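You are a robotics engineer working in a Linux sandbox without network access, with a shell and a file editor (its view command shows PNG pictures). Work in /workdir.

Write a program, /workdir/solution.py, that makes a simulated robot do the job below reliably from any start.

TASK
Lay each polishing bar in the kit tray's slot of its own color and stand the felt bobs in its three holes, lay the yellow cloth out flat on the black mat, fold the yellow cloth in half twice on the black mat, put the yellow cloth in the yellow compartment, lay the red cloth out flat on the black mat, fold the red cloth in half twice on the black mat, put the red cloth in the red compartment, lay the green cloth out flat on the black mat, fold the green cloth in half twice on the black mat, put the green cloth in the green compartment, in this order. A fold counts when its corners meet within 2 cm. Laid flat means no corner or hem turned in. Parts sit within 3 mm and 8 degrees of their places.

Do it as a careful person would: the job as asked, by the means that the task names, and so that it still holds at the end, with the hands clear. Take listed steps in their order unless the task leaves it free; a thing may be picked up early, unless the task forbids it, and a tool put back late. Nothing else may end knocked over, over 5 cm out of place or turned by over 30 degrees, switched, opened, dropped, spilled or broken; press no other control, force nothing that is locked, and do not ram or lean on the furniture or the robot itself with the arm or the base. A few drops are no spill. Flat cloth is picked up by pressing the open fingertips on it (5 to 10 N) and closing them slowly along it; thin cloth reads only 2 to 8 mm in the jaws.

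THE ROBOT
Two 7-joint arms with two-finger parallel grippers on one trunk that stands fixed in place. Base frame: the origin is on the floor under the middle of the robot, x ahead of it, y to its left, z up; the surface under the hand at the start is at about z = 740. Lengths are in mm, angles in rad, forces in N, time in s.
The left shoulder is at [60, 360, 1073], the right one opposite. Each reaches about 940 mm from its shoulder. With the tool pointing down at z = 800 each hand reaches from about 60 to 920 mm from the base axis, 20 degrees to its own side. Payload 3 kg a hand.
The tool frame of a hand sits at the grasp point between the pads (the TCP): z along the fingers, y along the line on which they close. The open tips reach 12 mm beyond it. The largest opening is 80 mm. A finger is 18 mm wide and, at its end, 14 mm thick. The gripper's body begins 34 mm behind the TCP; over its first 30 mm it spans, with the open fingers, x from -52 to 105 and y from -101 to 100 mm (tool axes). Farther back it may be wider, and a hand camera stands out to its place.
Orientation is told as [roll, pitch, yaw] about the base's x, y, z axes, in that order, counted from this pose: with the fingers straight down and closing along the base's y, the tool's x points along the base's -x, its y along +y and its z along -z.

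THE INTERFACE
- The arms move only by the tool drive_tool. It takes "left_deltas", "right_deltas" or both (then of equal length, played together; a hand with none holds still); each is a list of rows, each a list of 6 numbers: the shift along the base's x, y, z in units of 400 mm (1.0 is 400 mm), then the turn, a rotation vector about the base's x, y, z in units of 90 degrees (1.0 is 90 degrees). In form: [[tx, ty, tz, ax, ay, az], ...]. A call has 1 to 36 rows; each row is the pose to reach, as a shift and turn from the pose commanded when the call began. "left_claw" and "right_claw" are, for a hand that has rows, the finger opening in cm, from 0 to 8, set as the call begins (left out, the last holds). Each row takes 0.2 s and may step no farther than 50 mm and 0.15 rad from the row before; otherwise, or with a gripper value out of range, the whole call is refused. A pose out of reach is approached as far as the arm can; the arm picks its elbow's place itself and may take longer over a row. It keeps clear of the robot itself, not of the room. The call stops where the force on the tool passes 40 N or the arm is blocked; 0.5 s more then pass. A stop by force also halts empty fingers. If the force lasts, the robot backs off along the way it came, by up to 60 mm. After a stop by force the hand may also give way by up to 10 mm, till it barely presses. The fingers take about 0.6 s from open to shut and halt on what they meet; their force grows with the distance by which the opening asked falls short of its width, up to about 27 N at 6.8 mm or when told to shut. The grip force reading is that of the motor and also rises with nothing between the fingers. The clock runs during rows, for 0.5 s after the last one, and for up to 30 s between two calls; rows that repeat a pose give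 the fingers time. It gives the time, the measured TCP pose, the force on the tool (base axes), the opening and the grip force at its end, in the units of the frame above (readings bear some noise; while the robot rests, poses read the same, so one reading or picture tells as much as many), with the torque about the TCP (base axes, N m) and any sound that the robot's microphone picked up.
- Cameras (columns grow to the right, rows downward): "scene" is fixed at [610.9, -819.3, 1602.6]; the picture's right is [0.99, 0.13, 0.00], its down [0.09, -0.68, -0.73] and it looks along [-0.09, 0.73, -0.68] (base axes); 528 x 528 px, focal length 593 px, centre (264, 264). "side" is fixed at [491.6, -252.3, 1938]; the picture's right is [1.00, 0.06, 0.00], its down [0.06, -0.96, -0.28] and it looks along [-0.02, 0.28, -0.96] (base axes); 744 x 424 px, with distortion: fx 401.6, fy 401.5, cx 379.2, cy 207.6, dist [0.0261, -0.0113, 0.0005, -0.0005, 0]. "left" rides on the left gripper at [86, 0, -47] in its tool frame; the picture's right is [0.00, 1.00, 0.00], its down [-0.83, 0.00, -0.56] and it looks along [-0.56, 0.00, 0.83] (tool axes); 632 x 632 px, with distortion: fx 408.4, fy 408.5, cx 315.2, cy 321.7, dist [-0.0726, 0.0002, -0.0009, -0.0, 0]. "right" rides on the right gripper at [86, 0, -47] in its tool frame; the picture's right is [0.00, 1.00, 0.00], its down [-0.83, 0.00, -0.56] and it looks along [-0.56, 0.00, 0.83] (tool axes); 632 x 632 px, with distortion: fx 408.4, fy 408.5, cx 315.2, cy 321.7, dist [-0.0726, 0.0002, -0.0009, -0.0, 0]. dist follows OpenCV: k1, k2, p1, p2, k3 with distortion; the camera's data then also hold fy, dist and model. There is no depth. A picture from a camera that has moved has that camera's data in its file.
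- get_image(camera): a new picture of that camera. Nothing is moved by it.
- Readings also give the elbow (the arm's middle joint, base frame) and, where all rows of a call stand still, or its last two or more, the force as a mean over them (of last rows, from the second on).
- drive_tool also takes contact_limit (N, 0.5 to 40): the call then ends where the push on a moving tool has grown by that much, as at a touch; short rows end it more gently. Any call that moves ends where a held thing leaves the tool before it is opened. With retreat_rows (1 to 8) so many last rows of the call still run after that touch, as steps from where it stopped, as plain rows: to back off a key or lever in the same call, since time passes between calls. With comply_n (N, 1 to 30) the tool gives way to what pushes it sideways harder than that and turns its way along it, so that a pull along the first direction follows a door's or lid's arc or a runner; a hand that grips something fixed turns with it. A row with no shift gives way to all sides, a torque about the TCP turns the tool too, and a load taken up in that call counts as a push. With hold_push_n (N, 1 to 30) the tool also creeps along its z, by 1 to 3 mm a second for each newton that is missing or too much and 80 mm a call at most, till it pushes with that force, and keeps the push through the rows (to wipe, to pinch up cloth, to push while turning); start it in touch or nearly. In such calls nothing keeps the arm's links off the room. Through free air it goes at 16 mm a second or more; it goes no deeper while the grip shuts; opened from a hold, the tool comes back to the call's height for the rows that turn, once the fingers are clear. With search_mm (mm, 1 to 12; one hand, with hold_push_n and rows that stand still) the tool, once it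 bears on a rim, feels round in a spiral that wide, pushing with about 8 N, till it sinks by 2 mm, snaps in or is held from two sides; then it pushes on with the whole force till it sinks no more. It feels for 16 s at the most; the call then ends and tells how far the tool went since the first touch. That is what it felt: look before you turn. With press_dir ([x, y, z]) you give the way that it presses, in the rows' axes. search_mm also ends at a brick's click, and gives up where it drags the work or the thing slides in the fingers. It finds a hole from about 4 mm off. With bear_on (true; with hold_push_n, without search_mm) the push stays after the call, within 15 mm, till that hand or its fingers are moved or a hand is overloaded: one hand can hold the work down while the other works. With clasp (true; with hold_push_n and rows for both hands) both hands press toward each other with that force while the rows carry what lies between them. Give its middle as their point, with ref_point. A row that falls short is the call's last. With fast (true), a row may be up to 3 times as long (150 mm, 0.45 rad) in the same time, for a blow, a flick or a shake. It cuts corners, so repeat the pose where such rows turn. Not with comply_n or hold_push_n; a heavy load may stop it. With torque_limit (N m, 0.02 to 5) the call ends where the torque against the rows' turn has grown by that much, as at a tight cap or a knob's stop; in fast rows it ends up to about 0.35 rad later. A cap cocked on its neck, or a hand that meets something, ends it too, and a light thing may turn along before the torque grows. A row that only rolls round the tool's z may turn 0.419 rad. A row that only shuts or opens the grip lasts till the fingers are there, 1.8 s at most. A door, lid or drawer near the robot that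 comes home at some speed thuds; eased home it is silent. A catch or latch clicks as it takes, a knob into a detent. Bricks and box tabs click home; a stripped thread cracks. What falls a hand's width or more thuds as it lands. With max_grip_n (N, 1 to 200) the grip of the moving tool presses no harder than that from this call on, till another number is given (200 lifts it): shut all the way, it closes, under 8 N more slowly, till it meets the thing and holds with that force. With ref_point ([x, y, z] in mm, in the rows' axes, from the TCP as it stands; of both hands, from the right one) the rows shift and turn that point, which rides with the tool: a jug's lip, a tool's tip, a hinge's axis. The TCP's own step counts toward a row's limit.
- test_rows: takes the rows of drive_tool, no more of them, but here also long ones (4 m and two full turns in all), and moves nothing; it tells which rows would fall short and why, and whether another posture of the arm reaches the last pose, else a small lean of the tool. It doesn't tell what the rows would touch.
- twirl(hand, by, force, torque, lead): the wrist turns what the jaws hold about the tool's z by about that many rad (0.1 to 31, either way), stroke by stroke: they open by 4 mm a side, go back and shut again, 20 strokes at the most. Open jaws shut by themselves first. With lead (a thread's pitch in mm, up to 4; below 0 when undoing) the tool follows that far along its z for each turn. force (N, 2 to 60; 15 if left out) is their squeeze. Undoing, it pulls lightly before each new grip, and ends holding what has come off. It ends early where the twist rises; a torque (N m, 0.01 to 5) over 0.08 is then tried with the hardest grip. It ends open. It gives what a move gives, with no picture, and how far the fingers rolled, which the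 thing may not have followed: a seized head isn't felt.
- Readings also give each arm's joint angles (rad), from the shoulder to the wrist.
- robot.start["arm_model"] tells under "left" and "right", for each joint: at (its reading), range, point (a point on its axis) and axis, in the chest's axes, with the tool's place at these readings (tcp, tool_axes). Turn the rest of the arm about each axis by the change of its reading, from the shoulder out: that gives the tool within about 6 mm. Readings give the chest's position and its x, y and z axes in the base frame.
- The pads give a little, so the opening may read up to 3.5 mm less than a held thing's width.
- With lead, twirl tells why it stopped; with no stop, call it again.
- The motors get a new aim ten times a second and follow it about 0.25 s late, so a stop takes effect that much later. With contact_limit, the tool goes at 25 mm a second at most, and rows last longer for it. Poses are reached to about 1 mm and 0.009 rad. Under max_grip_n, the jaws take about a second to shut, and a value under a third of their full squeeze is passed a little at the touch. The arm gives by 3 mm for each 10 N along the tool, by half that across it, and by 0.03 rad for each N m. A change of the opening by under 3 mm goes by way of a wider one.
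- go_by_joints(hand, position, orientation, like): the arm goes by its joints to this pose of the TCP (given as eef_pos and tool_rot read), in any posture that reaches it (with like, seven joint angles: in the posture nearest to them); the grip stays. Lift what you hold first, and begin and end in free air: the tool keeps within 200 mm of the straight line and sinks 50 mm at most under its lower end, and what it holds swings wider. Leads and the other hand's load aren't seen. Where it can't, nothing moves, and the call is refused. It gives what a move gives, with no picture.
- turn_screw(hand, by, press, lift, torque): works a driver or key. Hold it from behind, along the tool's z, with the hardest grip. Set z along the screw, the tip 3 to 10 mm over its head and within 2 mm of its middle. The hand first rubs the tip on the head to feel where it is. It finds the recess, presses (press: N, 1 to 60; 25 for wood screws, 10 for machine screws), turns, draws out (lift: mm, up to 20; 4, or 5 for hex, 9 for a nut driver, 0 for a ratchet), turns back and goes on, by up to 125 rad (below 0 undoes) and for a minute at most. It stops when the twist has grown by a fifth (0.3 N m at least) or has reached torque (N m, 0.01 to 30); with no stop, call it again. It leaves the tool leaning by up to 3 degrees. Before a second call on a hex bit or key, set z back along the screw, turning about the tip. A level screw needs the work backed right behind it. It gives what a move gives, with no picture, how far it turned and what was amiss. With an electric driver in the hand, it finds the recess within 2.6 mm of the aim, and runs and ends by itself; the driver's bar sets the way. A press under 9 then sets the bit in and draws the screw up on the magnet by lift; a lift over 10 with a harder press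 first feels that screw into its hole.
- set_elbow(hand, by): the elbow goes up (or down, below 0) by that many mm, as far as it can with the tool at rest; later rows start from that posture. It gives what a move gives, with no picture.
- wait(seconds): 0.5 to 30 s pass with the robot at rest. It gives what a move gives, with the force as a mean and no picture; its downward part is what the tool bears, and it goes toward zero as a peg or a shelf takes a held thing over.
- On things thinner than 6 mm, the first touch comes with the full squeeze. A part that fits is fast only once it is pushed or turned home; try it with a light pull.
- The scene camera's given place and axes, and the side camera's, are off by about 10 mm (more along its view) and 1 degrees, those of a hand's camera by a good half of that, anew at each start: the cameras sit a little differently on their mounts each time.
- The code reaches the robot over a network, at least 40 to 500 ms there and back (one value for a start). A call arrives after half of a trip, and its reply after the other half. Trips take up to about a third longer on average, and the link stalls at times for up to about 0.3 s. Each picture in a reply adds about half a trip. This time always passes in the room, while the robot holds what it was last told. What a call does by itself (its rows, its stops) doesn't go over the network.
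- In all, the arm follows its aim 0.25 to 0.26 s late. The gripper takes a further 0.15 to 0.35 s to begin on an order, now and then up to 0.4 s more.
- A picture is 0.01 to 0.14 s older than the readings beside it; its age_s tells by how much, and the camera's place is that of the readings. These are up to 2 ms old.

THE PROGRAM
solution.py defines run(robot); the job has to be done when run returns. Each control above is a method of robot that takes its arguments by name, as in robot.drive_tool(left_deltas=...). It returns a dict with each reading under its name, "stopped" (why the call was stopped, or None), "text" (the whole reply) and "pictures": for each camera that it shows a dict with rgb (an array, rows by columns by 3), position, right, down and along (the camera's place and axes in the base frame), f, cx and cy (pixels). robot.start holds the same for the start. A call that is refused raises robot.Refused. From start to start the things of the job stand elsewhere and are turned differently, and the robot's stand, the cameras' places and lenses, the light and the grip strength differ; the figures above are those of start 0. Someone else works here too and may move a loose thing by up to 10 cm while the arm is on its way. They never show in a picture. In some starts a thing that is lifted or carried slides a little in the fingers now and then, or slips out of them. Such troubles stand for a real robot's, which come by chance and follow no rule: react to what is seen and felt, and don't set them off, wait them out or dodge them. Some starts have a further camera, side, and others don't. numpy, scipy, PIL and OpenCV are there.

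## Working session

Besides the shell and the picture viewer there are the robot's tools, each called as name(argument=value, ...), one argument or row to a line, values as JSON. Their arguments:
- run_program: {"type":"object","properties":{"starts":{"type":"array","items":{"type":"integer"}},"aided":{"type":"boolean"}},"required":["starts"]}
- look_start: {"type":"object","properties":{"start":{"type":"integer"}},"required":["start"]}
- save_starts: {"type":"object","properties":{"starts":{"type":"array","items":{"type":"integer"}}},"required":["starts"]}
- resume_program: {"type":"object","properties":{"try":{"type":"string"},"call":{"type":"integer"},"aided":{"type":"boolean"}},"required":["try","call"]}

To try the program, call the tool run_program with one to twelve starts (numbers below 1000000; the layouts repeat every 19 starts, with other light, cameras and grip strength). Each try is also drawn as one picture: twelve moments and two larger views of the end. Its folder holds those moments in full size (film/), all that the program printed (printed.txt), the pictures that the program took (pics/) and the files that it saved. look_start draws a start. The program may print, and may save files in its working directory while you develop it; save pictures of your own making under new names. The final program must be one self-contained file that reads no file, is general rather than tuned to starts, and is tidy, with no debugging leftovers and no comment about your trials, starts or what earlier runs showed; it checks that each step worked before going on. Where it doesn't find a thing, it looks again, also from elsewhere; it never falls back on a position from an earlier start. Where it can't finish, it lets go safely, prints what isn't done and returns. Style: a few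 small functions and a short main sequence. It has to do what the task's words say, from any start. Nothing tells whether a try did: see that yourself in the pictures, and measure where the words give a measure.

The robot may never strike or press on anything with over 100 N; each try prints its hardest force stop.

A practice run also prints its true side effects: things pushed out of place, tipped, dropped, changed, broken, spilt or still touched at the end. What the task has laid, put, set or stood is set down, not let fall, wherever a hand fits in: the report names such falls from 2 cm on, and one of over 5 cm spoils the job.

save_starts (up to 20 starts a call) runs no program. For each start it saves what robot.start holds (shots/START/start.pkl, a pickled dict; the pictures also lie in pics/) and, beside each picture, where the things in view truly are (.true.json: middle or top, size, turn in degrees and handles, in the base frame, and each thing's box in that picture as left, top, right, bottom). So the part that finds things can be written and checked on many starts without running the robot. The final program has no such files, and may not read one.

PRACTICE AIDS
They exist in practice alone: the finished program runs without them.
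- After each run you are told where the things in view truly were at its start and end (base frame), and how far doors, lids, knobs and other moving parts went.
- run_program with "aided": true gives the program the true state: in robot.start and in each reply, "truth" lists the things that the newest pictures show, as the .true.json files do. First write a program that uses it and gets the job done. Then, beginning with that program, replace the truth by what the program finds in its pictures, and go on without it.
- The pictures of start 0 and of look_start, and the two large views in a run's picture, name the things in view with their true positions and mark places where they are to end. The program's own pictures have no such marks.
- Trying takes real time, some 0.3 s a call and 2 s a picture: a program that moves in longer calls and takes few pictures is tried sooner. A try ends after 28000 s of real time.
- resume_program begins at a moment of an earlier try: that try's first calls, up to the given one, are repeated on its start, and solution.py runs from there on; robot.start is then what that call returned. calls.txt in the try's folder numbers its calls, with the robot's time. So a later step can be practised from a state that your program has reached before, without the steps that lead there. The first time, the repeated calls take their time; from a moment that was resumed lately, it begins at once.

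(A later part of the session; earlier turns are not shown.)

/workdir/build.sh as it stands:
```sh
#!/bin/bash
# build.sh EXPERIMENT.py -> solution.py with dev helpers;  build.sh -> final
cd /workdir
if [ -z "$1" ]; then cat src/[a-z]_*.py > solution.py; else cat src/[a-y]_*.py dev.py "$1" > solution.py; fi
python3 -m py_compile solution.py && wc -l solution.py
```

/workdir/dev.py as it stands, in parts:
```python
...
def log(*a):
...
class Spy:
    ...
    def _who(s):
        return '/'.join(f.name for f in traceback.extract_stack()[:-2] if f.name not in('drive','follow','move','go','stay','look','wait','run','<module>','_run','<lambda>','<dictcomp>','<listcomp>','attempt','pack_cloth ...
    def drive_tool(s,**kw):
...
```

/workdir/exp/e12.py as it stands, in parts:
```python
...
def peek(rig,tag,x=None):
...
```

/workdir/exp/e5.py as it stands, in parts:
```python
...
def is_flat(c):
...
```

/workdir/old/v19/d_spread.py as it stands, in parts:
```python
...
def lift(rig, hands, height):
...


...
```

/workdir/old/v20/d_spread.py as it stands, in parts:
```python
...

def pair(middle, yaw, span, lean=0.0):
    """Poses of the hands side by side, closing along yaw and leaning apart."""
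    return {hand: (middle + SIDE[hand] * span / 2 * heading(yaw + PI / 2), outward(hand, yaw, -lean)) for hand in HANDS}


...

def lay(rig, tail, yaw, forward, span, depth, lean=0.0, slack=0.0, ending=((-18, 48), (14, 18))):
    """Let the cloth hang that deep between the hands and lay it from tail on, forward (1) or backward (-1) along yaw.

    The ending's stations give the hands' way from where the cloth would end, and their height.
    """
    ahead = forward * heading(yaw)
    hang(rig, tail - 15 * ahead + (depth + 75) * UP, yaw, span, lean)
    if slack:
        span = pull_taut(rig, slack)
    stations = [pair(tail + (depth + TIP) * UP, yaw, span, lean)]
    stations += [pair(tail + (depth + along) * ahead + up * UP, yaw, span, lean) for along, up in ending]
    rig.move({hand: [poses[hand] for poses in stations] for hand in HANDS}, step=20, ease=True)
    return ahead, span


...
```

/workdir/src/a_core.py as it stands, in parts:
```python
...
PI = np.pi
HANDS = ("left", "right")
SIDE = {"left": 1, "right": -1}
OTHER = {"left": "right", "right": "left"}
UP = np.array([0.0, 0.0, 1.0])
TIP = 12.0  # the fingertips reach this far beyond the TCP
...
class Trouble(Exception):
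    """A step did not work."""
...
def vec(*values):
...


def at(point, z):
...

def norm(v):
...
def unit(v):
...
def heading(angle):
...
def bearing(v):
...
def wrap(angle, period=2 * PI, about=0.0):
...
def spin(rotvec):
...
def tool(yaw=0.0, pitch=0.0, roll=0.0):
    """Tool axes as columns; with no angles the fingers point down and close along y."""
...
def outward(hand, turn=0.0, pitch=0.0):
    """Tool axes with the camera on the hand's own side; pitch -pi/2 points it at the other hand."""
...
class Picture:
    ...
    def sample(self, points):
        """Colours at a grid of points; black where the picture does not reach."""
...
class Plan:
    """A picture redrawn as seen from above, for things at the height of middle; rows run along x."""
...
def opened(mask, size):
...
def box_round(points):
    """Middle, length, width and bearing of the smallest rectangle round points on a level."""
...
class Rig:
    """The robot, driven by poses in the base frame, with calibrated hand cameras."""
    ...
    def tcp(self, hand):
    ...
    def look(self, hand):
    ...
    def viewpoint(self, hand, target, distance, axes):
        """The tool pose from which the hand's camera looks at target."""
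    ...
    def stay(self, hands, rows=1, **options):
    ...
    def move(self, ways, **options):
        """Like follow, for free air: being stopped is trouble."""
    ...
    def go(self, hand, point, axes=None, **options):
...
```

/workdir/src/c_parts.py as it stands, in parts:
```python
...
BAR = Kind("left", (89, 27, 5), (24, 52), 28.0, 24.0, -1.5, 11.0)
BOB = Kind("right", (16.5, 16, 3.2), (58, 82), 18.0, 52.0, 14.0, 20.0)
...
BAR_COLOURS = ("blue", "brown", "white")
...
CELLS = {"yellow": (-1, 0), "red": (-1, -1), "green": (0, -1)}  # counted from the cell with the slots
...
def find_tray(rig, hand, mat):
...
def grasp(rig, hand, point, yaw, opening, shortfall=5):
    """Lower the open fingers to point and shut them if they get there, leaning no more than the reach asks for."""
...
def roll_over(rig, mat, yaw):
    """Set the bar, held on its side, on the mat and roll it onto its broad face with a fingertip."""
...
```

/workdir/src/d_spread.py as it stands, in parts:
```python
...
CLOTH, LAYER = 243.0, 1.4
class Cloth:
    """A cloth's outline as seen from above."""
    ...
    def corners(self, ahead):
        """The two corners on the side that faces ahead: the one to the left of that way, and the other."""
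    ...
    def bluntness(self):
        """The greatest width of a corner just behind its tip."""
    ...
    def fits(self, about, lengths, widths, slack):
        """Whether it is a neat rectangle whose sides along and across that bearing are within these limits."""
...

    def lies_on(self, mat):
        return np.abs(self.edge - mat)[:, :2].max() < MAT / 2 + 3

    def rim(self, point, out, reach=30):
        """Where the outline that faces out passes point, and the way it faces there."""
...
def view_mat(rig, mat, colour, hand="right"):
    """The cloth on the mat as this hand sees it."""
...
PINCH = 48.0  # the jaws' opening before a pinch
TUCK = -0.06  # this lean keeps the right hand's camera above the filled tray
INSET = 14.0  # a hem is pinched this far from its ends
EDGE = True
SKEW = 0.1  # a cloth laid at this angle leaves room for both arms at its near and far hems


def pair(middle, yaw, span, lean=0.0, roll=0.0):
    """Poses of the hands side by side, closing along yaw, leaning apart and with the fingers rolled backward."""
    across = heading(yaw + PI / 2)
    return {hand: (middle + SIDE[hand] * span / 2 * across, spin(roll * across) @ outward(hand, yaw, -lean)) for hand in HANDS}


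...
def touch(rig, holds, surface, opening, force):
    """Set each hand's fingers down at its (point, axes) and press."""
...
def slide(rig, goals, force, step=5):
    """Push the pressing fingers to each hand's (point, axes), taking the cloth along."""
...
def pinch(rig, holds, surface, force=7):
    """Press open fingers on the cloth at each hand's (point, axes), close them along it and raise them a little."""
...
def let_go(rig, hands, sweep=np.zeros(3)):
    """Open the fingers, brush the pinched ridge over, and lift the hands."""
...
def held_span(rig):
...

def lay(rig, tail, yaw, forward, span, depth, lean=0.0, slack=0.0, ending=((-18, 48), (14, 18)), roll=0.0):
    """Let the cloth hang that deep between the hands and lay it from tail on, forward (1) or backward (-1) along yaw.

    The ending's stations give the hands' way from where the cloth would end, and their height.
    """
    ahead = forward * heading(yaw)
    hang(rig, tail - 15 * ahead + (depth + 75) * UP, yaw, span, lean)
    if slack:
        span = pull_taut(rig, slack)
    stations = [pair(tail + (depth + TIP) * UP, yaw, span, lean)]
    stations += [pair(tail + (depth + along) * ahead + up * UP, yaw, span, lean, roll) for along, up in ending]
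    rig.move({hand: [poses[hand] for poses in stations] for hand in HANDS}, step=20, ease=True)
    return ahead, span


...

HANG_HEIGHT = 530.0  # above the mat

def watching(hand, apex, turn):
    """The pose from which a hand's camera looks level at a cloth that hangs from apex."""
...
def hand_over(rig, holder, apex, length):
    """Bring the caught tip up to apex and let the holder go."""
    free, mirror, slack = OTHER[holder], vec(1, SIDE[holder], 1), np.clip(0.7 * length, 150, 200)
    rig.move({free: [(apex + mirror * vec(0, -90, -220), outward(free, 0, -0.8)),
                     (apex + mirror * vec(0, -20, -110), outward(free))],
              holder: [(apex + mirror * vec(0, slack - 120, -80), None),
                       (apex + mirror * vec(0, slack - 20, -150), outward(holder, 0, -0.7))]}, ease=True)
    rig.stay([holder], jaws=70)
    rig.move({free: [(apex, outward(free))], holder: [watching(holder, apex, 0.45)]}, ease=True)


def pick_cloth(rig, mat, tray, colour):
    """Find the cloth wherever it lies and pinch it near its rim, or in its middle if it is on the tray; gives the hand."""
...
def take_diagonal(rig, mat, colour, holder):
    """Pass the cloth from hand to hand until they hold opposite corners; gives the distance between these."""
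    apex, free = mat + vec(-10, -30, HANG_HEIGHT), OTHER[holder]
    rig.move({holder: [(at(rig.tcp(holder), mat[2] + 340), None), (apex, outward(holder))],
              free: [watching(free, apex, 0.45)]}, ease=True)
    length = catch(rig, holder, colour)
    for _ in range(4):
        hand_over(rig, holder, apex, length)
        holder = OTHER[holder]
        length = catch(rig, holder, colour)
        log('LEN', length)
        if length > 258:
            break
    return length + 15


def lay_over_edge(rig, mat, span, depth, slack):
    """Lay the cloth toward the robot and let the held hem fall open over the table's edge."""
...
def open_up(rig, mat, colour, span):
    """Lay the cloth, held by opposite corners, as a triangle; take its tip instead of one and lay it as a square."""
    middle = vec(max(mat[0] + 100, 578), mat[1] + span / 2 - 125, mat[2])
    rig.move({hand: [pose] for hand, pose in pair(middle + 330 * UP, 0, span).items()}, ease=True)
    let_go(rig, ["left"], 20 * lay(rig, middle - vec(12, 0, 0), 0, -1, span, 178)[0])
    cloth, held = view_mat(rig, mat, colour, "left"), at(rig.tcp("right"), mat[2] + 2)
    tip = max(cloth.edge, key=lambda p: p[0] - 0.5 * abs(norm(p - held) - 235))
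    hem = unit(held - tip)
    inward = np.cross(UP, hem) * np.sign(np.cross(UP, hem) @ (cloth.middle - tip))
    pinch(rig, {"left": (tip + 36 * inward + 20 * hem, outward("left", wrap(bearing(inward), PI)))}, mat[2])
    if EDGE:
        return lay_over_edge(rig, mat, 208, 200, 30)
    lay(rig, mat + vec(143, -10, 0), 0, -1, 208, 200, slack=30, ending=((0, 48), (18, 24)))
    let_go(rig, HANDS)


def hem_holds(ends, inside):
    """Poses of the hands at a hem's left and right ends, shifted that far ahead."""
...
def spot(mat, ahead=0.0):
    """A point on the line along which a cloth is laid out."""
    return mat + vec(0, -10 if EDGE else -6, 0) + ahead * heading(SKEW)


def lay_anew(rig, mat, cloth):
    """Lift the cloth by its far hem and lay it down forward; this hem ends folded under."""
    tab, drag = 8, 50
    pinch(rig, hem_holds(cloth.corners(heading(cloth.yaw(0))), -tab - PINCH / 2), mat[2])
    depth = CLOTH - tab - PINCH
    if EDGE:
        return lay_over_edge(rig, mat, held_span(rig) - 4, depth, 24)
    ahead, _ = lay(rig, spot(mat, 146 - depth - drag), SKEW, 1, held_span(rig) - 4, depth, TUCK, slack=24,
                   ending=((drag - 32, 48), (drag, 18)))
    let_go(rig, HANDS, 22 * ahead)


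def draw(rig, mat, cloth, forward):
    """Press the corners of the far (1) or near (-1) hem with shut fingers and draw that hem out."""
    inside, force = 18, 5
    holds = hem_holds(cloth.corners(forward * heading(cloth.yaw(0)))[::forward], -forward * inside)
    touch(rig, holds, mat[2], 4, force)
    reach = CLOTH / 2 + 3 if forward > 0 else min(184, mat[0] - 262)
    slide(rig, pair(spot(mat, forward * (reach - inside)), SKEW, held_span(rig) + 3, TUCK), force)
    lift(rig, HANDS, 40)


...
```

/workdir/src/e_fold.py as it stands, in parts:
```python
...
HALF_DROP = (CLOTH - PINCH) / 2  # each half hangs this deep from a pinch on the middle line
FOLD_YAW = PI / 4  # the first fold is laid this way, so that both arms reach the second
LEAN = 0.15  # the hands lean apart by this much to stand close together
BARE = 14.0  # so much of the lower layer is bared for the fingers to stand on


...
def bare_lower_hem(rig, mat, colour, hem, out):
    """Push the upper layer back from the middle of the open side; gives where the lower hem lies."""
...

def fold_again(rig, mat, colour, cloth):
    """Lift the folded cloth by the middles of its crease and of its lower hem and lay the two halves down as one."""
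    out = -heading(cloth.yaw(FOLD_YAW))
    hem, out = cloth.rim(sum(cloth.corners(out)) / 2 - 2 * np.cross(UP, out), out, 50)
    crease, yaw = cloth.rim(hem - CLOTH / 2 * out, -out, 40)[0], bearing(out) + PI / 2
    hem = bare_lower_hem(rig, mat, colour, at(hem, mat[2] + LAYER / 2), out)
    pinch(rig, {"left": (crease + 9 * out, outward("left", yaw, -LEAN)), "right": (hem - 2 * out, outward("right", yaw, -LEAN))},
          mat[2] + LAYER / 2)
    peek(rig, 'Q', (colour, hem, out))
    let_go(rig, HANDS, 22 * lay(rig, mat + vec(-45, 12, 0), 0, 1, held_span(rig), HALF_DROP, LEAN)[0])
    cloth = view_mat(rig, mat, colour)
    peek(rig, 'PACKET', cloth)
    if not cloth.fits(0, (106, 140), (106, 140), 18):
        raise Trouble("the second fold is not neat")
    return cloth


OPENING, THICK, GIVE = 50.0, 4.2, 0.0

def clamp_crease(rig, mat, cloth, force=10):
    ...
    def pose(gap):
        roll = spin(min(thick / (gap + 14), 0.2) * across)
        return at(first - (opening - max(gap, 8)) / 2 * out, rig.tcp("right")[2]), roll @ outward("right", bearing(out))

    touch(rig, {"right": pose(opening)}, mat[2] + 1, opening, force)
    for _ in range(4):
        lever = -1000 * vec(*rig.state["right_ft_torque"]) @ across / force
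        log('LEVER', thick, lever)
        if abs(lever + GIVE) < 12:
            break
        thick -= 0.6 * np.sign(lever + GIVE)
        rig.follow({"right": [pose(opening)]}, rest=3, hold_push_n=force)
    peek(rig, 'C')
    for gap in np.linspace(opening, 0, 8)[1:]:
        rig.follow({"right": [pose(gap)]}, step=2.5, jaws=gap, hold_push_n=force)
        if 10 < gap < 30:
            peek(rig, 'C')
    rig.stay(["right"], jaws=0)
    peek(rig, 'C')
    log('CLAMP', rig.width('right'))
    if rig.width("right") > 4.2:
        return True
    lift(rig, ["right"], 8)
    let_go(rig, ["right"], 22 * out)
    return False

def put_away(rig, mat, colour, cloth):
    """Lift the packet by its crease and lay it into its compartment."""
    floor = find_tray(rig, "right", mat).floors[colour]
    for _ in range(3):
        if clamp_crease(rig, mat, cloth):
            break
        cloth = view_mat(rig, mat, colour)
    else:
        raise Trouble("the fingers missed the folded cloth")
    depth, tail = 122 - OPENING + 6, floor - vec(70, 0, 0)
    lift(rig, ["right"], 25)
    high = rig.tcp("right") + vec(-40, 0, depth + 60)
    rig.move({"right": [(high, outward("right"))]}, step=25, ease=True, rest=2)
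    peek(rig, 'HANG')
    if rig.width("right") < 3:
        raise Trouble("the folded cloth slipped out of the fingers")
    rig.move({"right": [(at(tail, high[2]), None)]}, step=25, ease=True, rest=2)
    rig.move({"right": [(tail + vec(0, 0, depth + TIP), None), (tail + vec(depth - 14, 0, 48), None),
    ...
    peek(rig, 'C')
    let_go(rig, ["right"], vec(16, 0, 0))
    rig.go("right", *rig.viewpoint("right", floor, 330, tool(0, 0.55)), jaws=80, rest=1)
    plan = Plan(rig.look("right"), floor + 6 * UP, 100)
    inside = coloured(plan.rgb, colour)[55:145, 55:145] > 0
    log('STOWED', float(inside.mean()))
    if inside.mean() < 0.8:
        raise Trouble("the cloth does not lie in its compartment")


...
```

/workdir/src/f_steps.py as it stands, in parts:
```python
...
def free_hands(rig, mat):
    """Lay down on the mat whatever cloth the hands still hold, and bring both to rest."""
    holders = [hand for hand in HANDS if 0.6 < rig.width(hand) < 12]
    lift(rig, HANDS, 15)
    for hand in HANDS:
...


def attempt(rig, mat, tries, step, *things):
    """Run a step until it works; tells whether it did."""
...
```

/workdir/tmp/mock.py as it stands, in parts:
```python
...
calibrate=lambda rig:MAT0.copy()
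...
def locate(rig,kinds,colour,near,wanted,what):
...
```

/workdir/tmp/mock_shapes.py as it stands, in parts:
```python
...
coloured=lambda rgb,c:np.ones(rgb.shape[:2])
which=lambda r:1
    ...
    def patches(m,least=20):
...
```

```bash
cd /workdir && mkdir -p old/v22 && cp src/*.py old/v22/ && python3 - <<'E'
import re
p='src/d_spread.py'; s=open(p).read()
def rep(a,b,cnt=1):
    global s
    assert s.count(a)>=1,a
    s=s.replace(a,b)
rep('''EDGE = True
SKEW = 0.1  # a cloth laid at this angle leaves room for both arms at its near and far hems
''','''SKEW = 0.06  # a cloth laid at this angle leaves room for both arms at its near and far hems
''')
rep('''TUCK = -0.06  # this lean keeps the right hand's camera above the filled tray''','''TUCK, HIGH_TUCK = -0.06, -0.22  # these leans keep the right hand's camera above the bars, and above the bobs''')
rep('''def pair(middle, yaw, span, lean=0.0, roll=0.0):
    """Poses of the hands side by side, closing along yaw, leaning apart and with the fingers rolled backward."""
    across = heading(yaw + PI / 2)
    return {hand: (middle + SIDE[hand] * span / 2 * across, spin(roll * across) @ outward(hand, yaw, -lean)) for hand in HANDS}
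''','''def pair(middle, yaw, span, lean=0.0):
    """Poses of the hands side by side, closing along yaw and leaning apart."""
    return {hand: (middle + SIDE[hand] * span / 2 * heading(yaw + PI / 2), outward(hand, yaw, -lean)) for hand in HANDS}
''')
rep(''', ending=((-18, 48), (14, 18)), roll=0.0):''',''', ending=((-18, 48), (14, 18))):''')
rep('''yaw, span, lean, roll) for along''','''yaw, span, lean) for along''')
s=re.sub(r'def lay_over_edge.*?\n\n\n','',s,flags=re.S)
rep('''    if EDGE:
        return lay_over_edge(rig, mat, 208, 200, 30)
''','')
rep('''    if EDGE:
        return lay_over_edge(rig, mat, held_span(rig) - 4, depth, 24)
''','')
rep('''vec(0, -10 if EDGE else -6, 0)''','''vec(0, -4, 0)''')
rep('''held_span(rig) - 4, depth, TUCK, slack=24,
                   ending=((drag - 32, 48), (drag, 18)))''','''held_span(rig) - 4, depth, HIGH_TUCK, slack=24,
                   ending=((drag - 32, 48), (drag, 19)))''')
rep('''    def lies_on(self, mat):''','''    def is_flat(self):
        return self.fits(0, (234, 255), (234, 255), 9) and self.bluntness() < 17.5

    def lies_on(self, mat):''')
rep('''    rig.move({free: [(apex, outward(free))], holder: [watching(holder, apex, 0.45)]}, ease=True)
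''','''    rig.move({free: [(apex, outward(free))], holder: [watching(holder, apex, 0.45)]}, ease=True)
    if norm(rig.tcp(free) - apex) > 30:
        raise Trouble("the arm does not get the cloth up")
''')
rep('''    apex, free = mat + vec(-10, -30, HANG_HEIGHT), OTHER[holder]''','''    apex, free = vec(HANG_AHEAD, mat[1] - 30, mat[2] + HANG_HEIGHT), OTHER[holder]''')
rep('''HANG_HEIGHT = 530.0  # above the mat''','''HANG_AHEAD, HANG_HEIGHT = 495.0, 530.0  # there, before the robot and above the mat, both wrists turn freely''')
i=s.index('def draw(')
s=s[:i]+'''def draw(rig, mat, cloth, reach):
    """Press the near corners with shut fingers and draw them that far from the mat's middle; this unrolls the far hem."""
    inside, force = 18, 5
    touch(rig, hem_holds(cloth.corners(-heading(cloth.yaw(0)))[::-1], inside), mat[2], 4, force)
    slide(rig, pair(spot(mat, inside - min(reach, mat[0] - NEAREST)), SKEW, held_span(rig) + 3, TUCK), force)
    lift(rig, HANDS, 40)


def centre(rig, mat, cloth):
    """Drag the flat cloth to the middle of the mat under the right hand's open fingers."""
    shift = at(mat - cloth.middle, 0)
    grip, axes = cloth.middle + 85 * unit(shift), tool(wrap(bearing(shift), PI, 0.8))
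    touch(rig, {"right": (grip, axes)}, mat[2], 76, 5)
    slide(rig, {"right": (grip + shift, axes)}, 5)
    lift(rig, ["right"], 40)


def lay_flat(rig, mat, tray, colour):
    """Spread the cloth on the mat; gives it as it lies."""
    open_up(rig, mat, colour, take_diagonal(rig, mat, colour, pick_cloth(rig, mat, tray, colour)))
    cloth = view_mat(rig, mat, colour)
    for _ in range(2):
        if cloth.share < 0.55:
            break
        lay_anew(rig, mat, cloth)
        cloth = view_mat(rig, mat, colour)
        for reach in (148, 184):
            draw(rig, mat, cloth, reach)
            cloth = view_mat(rig, mat, colour)
            log('   BL', cloth.bluntness())
            if cloth.is_flat():
                break
        if cloth.is_flat() and not cloth.lies_on(mat):
            centre(rig, mat, cloth)
            cloth = view_mat(rig, mat, colour)
        if cloth.is_flat() and cloth.lies_on(mat):
            log('FLAT!')
            return cloth
    raise Trouble("the cloth does not lie flat")
'''
rep('''SKEW = 0.06 ''','''NEAREST = 262.0  # the arms get no hem nearer to the robot than this
SKEW = 0.06 ''')
open(p,'w').write(s)

p='src/e_fold.py'; s=open(p).read()
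rep('''BARE = 14.0  # so much of the lower layer is bared for the fingers to stand on
''','''BARE, FOOTING, BACK = 17.0, 8.0, 8.0  # the upper layer is pushed back by so much, and the fingers stand on so much of the lower
''')
i=s.index('def fold_again('); j=s.index('OPENING, THICK, GIVE =')
s=s[:i]+'''def sags(rig, colour, out):
    """Whether a layer hangs loose under the right hand's fingers."""
    below = rig.tcp("right") - (TIP + np.arange(15, 25))[:, None, None] * UP + np.outer(np.arange(-5, 6), np.cross(UP, out))
    share = (coloured(rig.look("right").sample(below), colour) > 0).mean()
    log('UNDER', float(share))
    return share > 0.55


def fold_again(rig, mat, colour, cloth):
    """Lift the folded cloth by the middles of its crease and of its lower hem and lay the two halves down as one."""
    out = -heading(cloth.yaw(FOLD_YAW))
    hem, out = cloth.rim(sum(cloth.corners(out)) / 2 - 2 * np.cross(UP, out), out, 50)
    crease, yaw = cloth.rim(hem - CLOTH / 2 * out, -out, 40)[0], bearing(out) + PI / 2
    hem = bare_lower_hem(rig, mat, colour, at(hem, mat[2] + LAYER / 2), out)
    pinch(rig, {"left": (crease + 5 * out, outward("left", yaw, -LEAN)), "right": (hem + (9 - FOOTING) * out, outward("right", yaw))},
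          mat[2] + LAYER / 2)
    rig.move({"left": [(rig.tcp("left") + BACK * out, None)]}, step=3, rest=1)
    peek(rig, 'C')
    rig.move({hand: [pose] for hand, pose in
              pair(at(sum(map(rig.tcp, HANDS)) / 2, mat[2] + 64), yaw, held_span(rig), LEAN).items()}, step=15, rest=1)
    if sags(rig, colour, out):
        raise Trouble("the fingers missed the lower layer")
    let_go(rig, HANDS, 22 * lay(rig, mat + vec(-45, 12, 0), 0, 1, held_span(rig), HALF_DROP, LEAN)[0])
    cloth = view_mat(rig, mat, colour)
    peek(rig, 'PACKET', cloth)
    if not cloth.is_packet():
        raise Trouble("the second fold is not neat")
    return cloth


'''+s[j:]
rep('''OPENING, THICK, GIVE = 50.0, 4.2, 0.0''','''OPENING, THICK, GIVE = 54.0, 5.6, 12.0''')
rep('''        if abs(lever + GIVE) < 12:''','''        if GIVE is None or abs(lever + GIVE) < 12:''')
rep('''    peek(rig, 'C')
    for gap in''','''    for gap in''')
rep('''        if 10 < gap < 30:
            peek(rig, 'C')
''','')
rep('''    peek(rig, 'C')
    let_go(rig, ["right"], vec(16, 0, 0))''','''    let_go(rig, ["right"], vec(16, 0, 0))''')
rep('''    plan = Plan(rig.look("right"), floor + 6 * UP, 100)
    inside = coloured(plan.rgb, colour)[55:145, 55:145] > 0
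    log('STOWED', float(inside.mean()))
    if inside.mean() < 0.8:
        raise Trouble("the cloth does not lie in its compartment")
''','''    plan = Plan(rig.look("right"), floor + 6 * UP, 100)
    parts = patches(opened(coloured(plan.rgb, colour) > 0, 17), 8000)
    peek(rig, 'STOWED', parts and Cloth(plan, parts[0]))
    if not parts:
        raise Trouble("the cloth does not lie in its compartment")
''')
open(p,'w').write(s)
p='src/d_spread.py'; s=open(p).read()
rep('''    def lies_on(self, mat):''','''    def is_packet(self):
        """Whether it is as small and as square as a cloth folded twice, with no layer sticking out."""
        _, length, width, _ = box_round(self.edge)
        log('   PACKET %.3f' % self.share, length, width)
        return length < CLOTH / 2 + 26 and self.share > 0.21

    def lies_on(self, mat):''')
open(p,'w').write(s)
p='src/f_steps.py'; s=open(p).read()
rep('''if 0.6 < rig.width(hand) < 12]''','''if 0.6 < rig.width(hand) < 12 and rig.state[hand + "_grip_force"] > 4]''')
open(p,'w').write(s)
E
cat tmp/mock.py; cat tmp/mock_shapes.py; grep -h -o -E "w[0-9.]+ g[0-9]+" runs/02[012]_start*/log.txt | awk '{w=substr($1,2)+0; g=substr($2,2)+0; if(w>0.9&&w<2.8) c[g]++} END{for(k in c) print k,c[k]}' | sort -n | tr '\n' ';'
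```

```text
import pickle,sys,os
src=open('/workdir/solution.py').read(); os.makedirs('/tmp/mock',exist_ok=True); os.chdir('/tmp/mock'); open('log.txt','w')
exec(compile(src,'solution.py','exec'))
import glob
class Mock:
    class Refused(Exception): pass
    def __init__(s):
        s.start=pickle.load(open(sorted(glob.glob('/workdir/shots/0/start.pkl'))[0],'rb')); s.st={k:v for k,v in s.start.items() if k!='pictures'}; s.st['text']=''; s.st['stopped']=None; s.w=2.0
    def drive_tool(s,**kw):
        st=dict(s.st)
        for h in HANDS:
            if h+'_deltas' in kw:
                R=np.array(kw[h+'_deltas'])*np.repeat([400,PI/2],3); assert 1<=len(R)<=36; P=np.vstack([np.zeros(6),R])
                assert np.linalg.norm(np.diff(P[:,:3],axis=0),axis=1).max()<=50, 'long'
                r=Rotation.from_rotvec(P[:,3:]); assert (r[1:]*r[:-1].inv()).magnitude().max()<=.15,'turn'
                st[h+'_eef_pos']=(vec(*st[h+'_eef_pos'])+R[-1,:3]).tolist()
                ax=spin(R[-1,3:])@tool(*st[h+'_tool_rot'][::-1]); st[h+'_tool_rot']=Rotation.from_matrix(ax@np.diag([-1.,1,-1])).as_euler('xyz').tolist()
                if h+'_claw' in kw: assert 0<=kw[h+'_claw']<=8; st[h+'_width']=max(round(kw[h+'_claw']*10,1),s.w); n=len(R)
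                n=len(R); h0=h
        st['stopped']='touch' if 'contact_limit' in kw else None
        if kw.get('contact_limit')==2.5 and s.w>10: st[h0+'_eef_pos'][2]+=12
        st['t']+=n*.2+.8; st['text']=' '.join('%s%s'%(h[0],np.round(st[h+'_tool_rot'],2).tolist()) for h in HANDS if h+'_deltas' in kw).replace(', ',','); s.st=st; return st
    def go_by_joints(s,hand,position,orientation,like): s.st=dict(s.st); s.st[hand+'_joint angles']=like; return s.st
    def test_rows(s,**k): return {'text':'fine'}
    def __getattr__(s,k): return lambda **kw:1/0
    def wait(s,seconds): return s.st
    def get_image(s,camera): return {'pictures':s.start['pictures']}
def rect(mid,yaw,L,W,near,reach,cell):
    class P: pass
    pl=Plan.__new__(Plan); pl.corner=near-vec(reach,reach,0); pl.cell=cell; st=np.arange(0,2*reach,cell)
    pl.points=pl.corner+np.stack(np.meshgrid(st,st,[0.],indexing='ij'),-1)[:,:,0]; q=(pl.points-mid)@spin(UP*yaw)
    pl.rgb=np.zeros(pl.points.shape,np.float32)+100; pl.seen=np.ones(q.shape[:2],bool)
    return Cloth(pl,(np.abs(q[...,0])<L/2)&(np.abs(q[...,1])<W/2))
MAT0=vec(480,130,742.4); SH=[(0.,243,243)]
calibrate=lambda rig:MAT0.copy()
def see_cloth(p,c,near,reach=320): return rect(MAT0,*SH[0],near,reach,1.)
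def see_tray(p,near): return Tray(p,{c:vec(530,-122+52*i,774) for c,i in zip(BAR_COLOURS,(-1,0,1))})
NL=[0]
def locate(rig,kinds,colour,near,wanted,what):
    NL[0]+=1; kind=kinds[NL[0]%len(kinds)]; survey(rig,kind.hand,near,lambda p,t:1,''); rig.robot._r.w=kind.width-1.5; wanted(kind,near); return [(kind,near+vec(10,10,kind.levels[0]),.1)]
Tray.filled=lambda s,k,seat:'seat_part' in [f.name for f in traceback.extract_stack()]
def lowest_tip(rig,h,c): return rig.tcp(h)-vec(0,0,310)
def wrapf(name,shape):
    f=globals()[name]
    def g(*a,**k):
        r=f(*a,**k); SH[0]=shape; return r
    globals()[name]=g
exec(open('/workdir/tmp/mock_shapes.py').read())
run(Mock())
def shape_in(name,shape,w=2.):
    f=globals()[name]
    def g(rig,*a,**k):
        rig.robot._r.w=w; L=globals()['let_go']
        def lg(*a,**k): L(*a,**k); SH[0]=shape()
        globals()['let_go']=lg
        try: return f(rig,*a,**k)
        finally: globals()['let_go']=L
    g.__name__=name; globals()[name]=g
shape_in('lay_flat',lambda:(0.1,243,243)); shape_in('fold_once',lambda:(FOLD_YAW,126,243)); shape_in('fold_again',lambda:(0,123,126)); shape_in('put_away',lambda:(0,123,126),6.)
coloured=lambda rgb,c:np.ones(rgb.shape[:2])
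which=lambda r:1

if 'parts' in sys.argv:
    FS[1]=0
    _pa=patches
    def patches(m,least=20):
        if least!=1200: return _pa(m,least)
        m=np.zeros(m.shape,bool); m[200:304,244:256]=1; m[200:248,232:268]=1; return [m]
else: FS[1]=FS[0]
if 'edge' in sys.argv: which=lambda r:0
0 44;1 2;2 41;3 101;4 249;5 161;6 179;7 148;8 173;9 188;10 223;11 118;12 121;13 92;14 118;15 67;16 79;17 50;18 47;19 10;20 27;21 228;22 44;23 179;24 71;25 83;26 74;27 123;28 24;29 3;30 18;31 141;32 49;33 40;34 100;35 8;36 179;37 74;38 7;39 47;40 7;41 7;42 13;43 78;44 87;45 3;
```

```bash
cd /workdir && cat > exp/e13.py <<'E'
class Stop(BaseException): pass
CAP=760
_dt=Spy.drive_tool
def _dt2(s,**kw):
    if s.last['t']>CAP: raise Stop()
    return _dt(s,**kw)
Spy.drive_tool=_dt2
_peek=peek
def peek(rig,tag,x=None):
    if tag in('C','PASS'): rig.look('right')
    elif tag=='HANG': log('HANGW',rig.width('right')); rig.look('right')
    elif tag=='STOWED':
        if x: log('STOWED %.3f'%x.share,*box_round(x.edge))
        rig.go('right',*rig.viewpoint('right',x.middle+vec(-40,-40,0) if x else rig.tcp('right')-300*UP,200,outward('right',-PI/4,0.1)),rest=1); rig.look('right')
    else: _peek(rig,tag,x)
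_li=lower_into; DROPS=[]
def lower_into(rig,kind,place,axes):
    if DROPS and kind is BOB:
        d=DROPS.pop(0)
        if d is not None:
            rig.go(kind.hand,place+d); rig.stay([kind.hand],jaws=50); log('DROPPED',d); raise Trouble('dropped')
    return _li(rig,kind,place,axes)
def parts(rig,mat,w):
    rng=np.random.default_rng(w); d=lambda:vec(rng.uniform(-30,80),rng.uniform(-60,60),45)
    DROPS[:]=[d(),None,None,d()]
    if w%2:
        _,top,yaw=locate(rig,[BAR],'blue',mat+vec(220,-90,-3),lambda k,t:t[1]>mat[1]-160,'bar')[0]
        grasp(rig,'left',top-BAR.grip*UP,wrap(yaw,PI),37); roll_over(rig,mat,yaw); peek(rig,'RESULT')
    for c in BAR_COLOURS: log('DONE',c,attempt(rig,mat,4,lay_bar,c))
    for k in range(3): log('DONE',k,attempt(rig,mat,4,stand_bob,k))
def run(robot):
    global BARE,FOOTING,BACK,GIVE
    robot=Spy(robot); rig=Rig(robot); w=which(robot); log('layout',w)
    try:
        mat=calibrate(rig); log('mat',mat)
        if w in(9,11,12,2): return parts(rig,mat,w)
        tray=find_tray(rig,'right',mat); n={0:0,1:1,3:2,5:3,7:0,8:1,15:2,17:3}[w]
        for c in (('green','yellow','red') if w in(5,8) else CELLS):
            for k in range(3):
                if rig.state['t']>CAP-200: raise Stop()
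                BARE,FOOTING,BACK=((17,8,8),(17,8,0),(15,6.5,8),(19,9,12))[n%4]; GIVE=(None,12)[(n+(w>6))%2]; n+=1
                log('VARIANT',c,BARE,FOOTING,BACK,GIVE)
                ok=attempt(rig,mat,1,pack_cloth,tray,c)
                if ok: break
            log('DONE',c,ok)
            if not ok: break
    except Stop: log('CAP')
    except Exception: log(traceback.format_exc())
E
python3 - <<'E'
s=open('/workdir/tmp/mock_shapes.py').read()
s=s[:s.index('which=lambda')]+'''which=lambda r:9 if 'parts' in sys.argv else 1
CAP=1e9
_pa=patches
def patches(m,least=20):
    if least!=1200: return _pa(m,least)
    m=np.zeros(m.shape,bool); m[200:304,244:256]=1; m[200:248,232:268]=1; return [m]
_sags=sags
sags=lambda *a:_sags(*a) and False
NV=[0]
def lies_on(s,m): NV[0]+=1; return NV[0]>1
Cloth.lies_on=lies_on
'''
open('/workdir/tmp/mock_shapes.py','w').write(s)
E
./build.sh exp/e13.py && ./py tmp/mock.py parts; grep -E "DONE|TROUBLE|Error|line" /tmp/mock/log.txt | head -20; ./py tmp/mock.py; grep -E "DONE|TROUBLE|Error|line" /tmp/mock/log.txt | head; awk '/lay_anew\/lay /,/DONE/' /tmp/mock/log.txt | head -90 | sed 's/ F\[[^]]*\]//g; s/ T\[[^]]*\]//g; s/ g0//g' | cut -c1-170 | grep -v -E "touch n|pic|press|view_mat" | head -70
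```

```text
1356 solution.py
stand_bob (0): dropped
stand_bob (2): dropped
DONE blue True
DONE brown True
DONE white True
TROUBLE stand_bob 0 dropped
DONE 0 True
DONE 1 True
TROUBLE stand_bob 2 dropped
DONE 2 True
DONE yellow True
DONE red True
DONE green Truesolution.py:1314: UserWarning: Gimbal lock detected. Setting third angle to zero since it is not possible to uniquely determine all angles.
solution.py:1314: UserWarning: Gimbal lock detected. Setting third angle to zero since it is not possible to uniquely determine all angles.
```

```bash
cd /workdir && grep -n -m1 "lay_anew" /tmp/mock/log.txt | cut -c1-50; sed -n '/lay_anew/,/DONE/p' /tmp/mock/log.txt | sed '/DONE/q' | sed 's/ F\[[^]]*\]//g; s/ T\[[^]]*\]//g; s/ g0//g; s/<locals>//' | cut -c1-175 | grep -v -E "touch n|pic|press|view_mat|blunt|QUAD|CLOTH|travel" | head -70
```

```text
57:t98 lay_anew/pinch/touch/travel/_dt2 n6 r[578.4
t102 lay_anew/pinch/touch/_dt2 n3 l[557.2,244.5,765.9] w48.0 r[578.4,33.1,765.9] w48.0  l[0.0,0.06,-1.47] r[0.0,0.06,1.67]
t103 lay_anew/pinch/touch/_dt2 n3 l[557.2,244.5,758.9] w48.0 r[578.4,33.1,758.9] w48.0  l[0.0,0.06,-1.47] r[0.0,0.06,1.67]
t105 lay_anew/pinch/touch/_dt2 n3 l[557.2,244.5,755.4] w48.0 r[578.4,33.1,755.4] w48.0  l[0.0,0.06,-1.47] r[0.0,0.06,1.67]
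t107 lay_anew/pinch/_dt2 n1 l[557.2,244.5,755.4] w2.0 r[578.4,33.1,755.4] w2.0  l[0.0,0.06,-1.47] r[0.0,0.06,1.67]
t108 lay_anew/pinch/lift/_dt2 n1 l[557.2,244.5,765.4] w2.0 r[578.4,33.1,765.4] w2.0  l[0.0,0.06,-1.47] r[0.0,0.06,1.67]
PINCH 48.00 [('l', 2.0, 2.0), ('r', 2.0, 2.0)]
t112 lay_anew/lay/hang/_dt2 n18 l[367.9,223.7,1004.4] w2.0 r[380.4,15.6,1004.4] w2.0  l[0.0,0.22,-1.51] r[0.0,0.22,1.63]
t116 lay_anew/lay/pull_taut/_dt2 n13 l[366.5,247.7,1004.4] w2.0 touch l[0.0,0.22,-1.51]
TAUT 208.53 232.53 True
t121 lay_anew/lay/_dt2 n23 l[618.9,249.3,761.4] w2.0 r[632.6,20.2,761.4] w2.0  l[0.0,0.22,-1.51] r[0.0,0.22,1.63]
t122 lay_anew/let_go/_dt2 n1 l[618.9,249.3,761.4] w40.0 r[632.6,20.2,761.4] w40.0  l[0.0,0.22,-1.51] r[0.0,0.22,1.63]
t124 lay_anew/let_go/_dt2 n6 l[647.4,251.0,851.4] w40.0 r[661.2,21.9,851.4] w40.0  l[0.0,0.22,-1.51] r[0.0,0.22,1.63]
t135 draw/touch/_dt2 n3 l[367.7,225.6,765.9] w4.0 r[388.8,14.1,765.9] w4.0  l[0.0,0.06,-1.47] r[0.0,0.06,1.67]
t136 draw/touch/_dt2 n3 l[367.7,225.6,758.9] w4.0 r[388.8,14.1,758.9] w4.0  l[0.0,0.06,-1.47] r[0.0,0.06,1.67]
t138 draw/touch/_dt2 n3 l[367.7,225.6,755.4] w4.0 r[388.8,14.1,755.4] w4.0  l[0.0,0.06,-1.47] r[0.0,0.06,1.67]
t141 draw/slide/_dt2 n7 l[343.8,225.8,755.4] w4.0 r[356.7,10.6,755.4] w4.0  l[0.0,0.06,-1.51] r[0.0,0.06,1.63]
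t143 draw/lift/_dt2 n2 l[343.8,225.8,795.4] w4.0 r[356.7,10.6,795.4] w4.0  l[0.0,0.06,-1.51] r[0.0,0.06,1.63]
   BL 9.99
t152 centre/touch/_dt2 n3 r[480.0,130.0,765.4] w76.0  r[0.0,0.0,0.0]
t154 centre/touch/_dt2 n3 r[480.0,130.0,758.4] w76.0  r[0.0,0.0,0.0]
t155 centre/touch/_dt2 n3 r[480.0,130.0,754.9] w76.0  r[0.0,0.0,0.0]
t157 centre/slide/_dt2 n1 r[480.0,130.0,754.9] w76.0  r[0.0,0.0,0.0]
t159 centre/lift/_dt2 n2 r[480.0,130.0,794.9] w76.0  r[0.0,0.0,0.0]
FLAT!
t170 fold_once/pinch/touch/_dt2 n3 l[587.3,142.7,766.2] w48.0 r[372.3,121.2,766.2] w48.0  l[0.0,-0.1,-3.04] r[0.0,-0.1,0.1]
t171 fold_once/pinch/touch/_dt2 n3 l[587.3,142.7,759.2] w48.0 r[372.3,121.2,759.2] w48.0  l[0.0,-0.1,-3.04] r[0.0,-0.1,0.1]
t173 fold_once/pinch/touch/_dt2 n3 l[587.3,142.7,755.7] w48.0 r[372.3,121.2,755.7] w48.0  l[0.0,-0.1,-3.04] r[0.0,-0.1,0.1]
t175 fold_once/pinch/_dt2 n1 l[587.3,142.7,755.7] w2.0 r[372.3,121.2,755.7] w2.0  l[-0.0,-0.1,-3.04] r[0.0,-0.1,0.1]
t176 fold_once/pinch/lift/_dt2 n1 l[587.3,142.7,765.7] w2.0 r[372.3,121.2,765.7] w2.0  l[-0.0,-0.1,-3.04] r[0.0,-0.1,0.1]
PINCH 48.00 [('l', 2.0, 2.0), ('r', 2.0, 2.0)]
t182 fold_once/lay/hang/_dt2 n25 l[347.1,148.4,914.9] w2.0 r[498.4,-2.9,914.9] w2.0  l[0.0,-0.1,-0.79] r[0.0,-0.1,2.36]
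t184 fold_once/lay/pull_taut/_dt2 n7 l[338.6,156.9,914.9] w2.0 touch l[0.0,-0.1,-0.79]
TAUT 213.99 225.99 True
t188 fold_once/lay/_dt2 n15 l[433.3,241.0,760.4] w2.0 r[591.0,83.3,760.4] w2.0  l[0.0,-0.1,-0.79] r[0.0,-0.1,2.36]
t189 fold_once/let_go/_dt2 n1 l[433.3,241.0,760.4] w40.0 r[591.0,83.3,760.4] w40.0  l[0.0,-0.1,-0.79] r[0.0,-0.1,2.36]
t191 fold_once/let_go/_dt2 n6 l[453.6,261.2,850.4] w40.0 r[611.2,103.6,850.4] w40.0  l[0.0,-0.1,-0.79] r[0.0,-0.1,2.36]
t201 fold_again/bare_lower_hem/touch/_dt2 n3 r[449.6,102.5,766.8] w60.0  r[0.0,0.0,0.79]
t202 fold_again/bare_lower_hem/touch/_dt2 n3 r[449.6,102.5,759.8] w60.0  r[0.0,0.0,0.79]
t204 fold_again/bare_lower_hem/touch/_dt2 n3 r[449.6,102.5,756.3] w60.0  r[0.0,0.0,0.79]
t207 fold_again/bare_lower_hem/slide/_dt2 n6 r[461.7,114.5,756.3] w60.0  r[0.0,0.0,0.79]
t208 fold_again/bare_lower_hem/lift/_dt2 n1 r[461.7,114.5,776.3] w60.0  r[0.0,0.0,0.79]
BARED 17.00 0.00 17.00
t215 fold_again/pinch/touch/_dt2 n3 l[519.6,172.4,767.3] w48.0 r[433.4,86.2,766.1] w48.0  l[0.0,-0.15,-2.36] r[0.0,0.0,0.79]
t216 fold_again/pinch/touch/_dt2 n3 l[519.6,172.4,760.3] w48.0 r[433.4,86.2,759.1] w48.0  l[0.0,-0.15,-2.36] r[0.0,0.0,0.79]
t218 fold_again/pinch/touch/_dt2 n3 l[519.6,172.4,756.8] w48.0 r[433.4,86.2,755.6] w48.0  l[0.0,-0.15,-2.36] r[0.0,0.0,0.79]
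t220 fold_again/pinch/_dt2 n1 l[519.6,172.4,756.8] w2.0 r[433.4,86.2,755.6] w2.0  l[-0.0,-0.15,-2.36] r[0.0,0.0,0.79]
t221 fold_again/pinch/lift/_dt2 n1 l[519.6,172.4,766.8] w2.0 r[433.4,86.2,765.6] w2.0  l[-0.0,-0.15,-2.36] r[0.0,0.0,0.79]
PINCH 48.00 [('l', 2.0, 2.0), ('r', 2.0, 2.0)]
t222 fold_again/_dt2 n2 l[519.6,172.4,766.8] w2.0  l[-0.0,-0.15,-2.36]
t224 fold_again/_dt2 n4 l[519.6,172.4,806.4] w2.0 r[433.4,86.2,806.4] w2.0  l[0.0,-0.15,-2.36] r[0.0,-0.15,0.79]
UNDER 1.00
t227 fold_again/lay/hang/_dt2 n13 l[420.0,202.9,914.9] w2.0 r[420.0,81.1,914.9] w2.0  l[0.0,-0.15,-1.57] r[0.0,-0.15,1.57]
t231 fold_again/lay/_dt2 n15 l[546.5,202.9,760.4] w2.0 r[546.5,81.1,760.4] w2.0  l[0.0,-0.15,-1.57] r[0.0,-0.15,1.57]
t232 fold_again/let_go/_dt2 n1 l[546.5,202.9,760.4] w40.0 r[546.5,81.1,760.4] w40.0  l[0.0,-0.15,-1.57] r[0.0,-0.15,1.57]
t234 fold_again/let_go/_dt2 n6 l[575.1,202.9,850.4] w40.0 r[575.1,81.1,850.4] w40.0  l[0.0,-0.15,-1.57] r[0.0,-0.15,1.57]
t241 fold_again/peek/peek/_dt2 n8 r[413.4,201.7,840.5] w80.0  r[0.0,-0.1,0.79]
   PACKET 0.260 124.00 122.00
t249 put_away/clamp_crease/touch/_dt2 n3 r[518.0,130.0,769.7] w54.0  r[0.08,0.0,1.57]
t250 put_away/clamp_crease/touch/_dt2 n3 r[518.0,130.0,762.7] w54.0  r[0.08,0.0,1.57]
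t252 put_away/clamp_crease/touch/_dt2 n3 r[518.0,130.0,759.2] w54.0  r[0.08,0.0,1.57]
LEVER 5.60 1.00
t255 put_away/clamp_crease/_dt2 n4 r[518.0,130.0,759.2] w54.0  r[0.07,0.0,1.57]
LEVER 5.00 1.00
t256 put_away/clamp_crease/_dt2 n4 r[518.0,130.0,759.2] w54.0  r[0.06,0.0,1.57]
LEVER 4.40 1.00
t258 put_away/clamp_crease/_dt2 n4 r[518.0,130.0,759.2] w54.0  r[0.06,0.0,1.57]
LEVER 3.80 1.00
t259 put_away/clamp_crease/_dt2 n4 r[518.0,130.0,759.2] w54.0  r[0.05,0.0,1.57]
t261 put_away/clamp_crease/_dt2 n2 r[514.1,130.0,759.2] w46.3  r[0.05,0.0,1.57]
t262 put_away/clamp_crease/_dt2 n2 r[510.3,130.0,759.2] w38.6  r[0.06,0.0,1.57]
```

```bash
cd /workdir && sed -i "s/'attempt','pack_cloth'/'_dt2','attempt','pack_cloth'/" dev.py && ./build.sh exp/e13.py
```

```text
1356 solution.py
```

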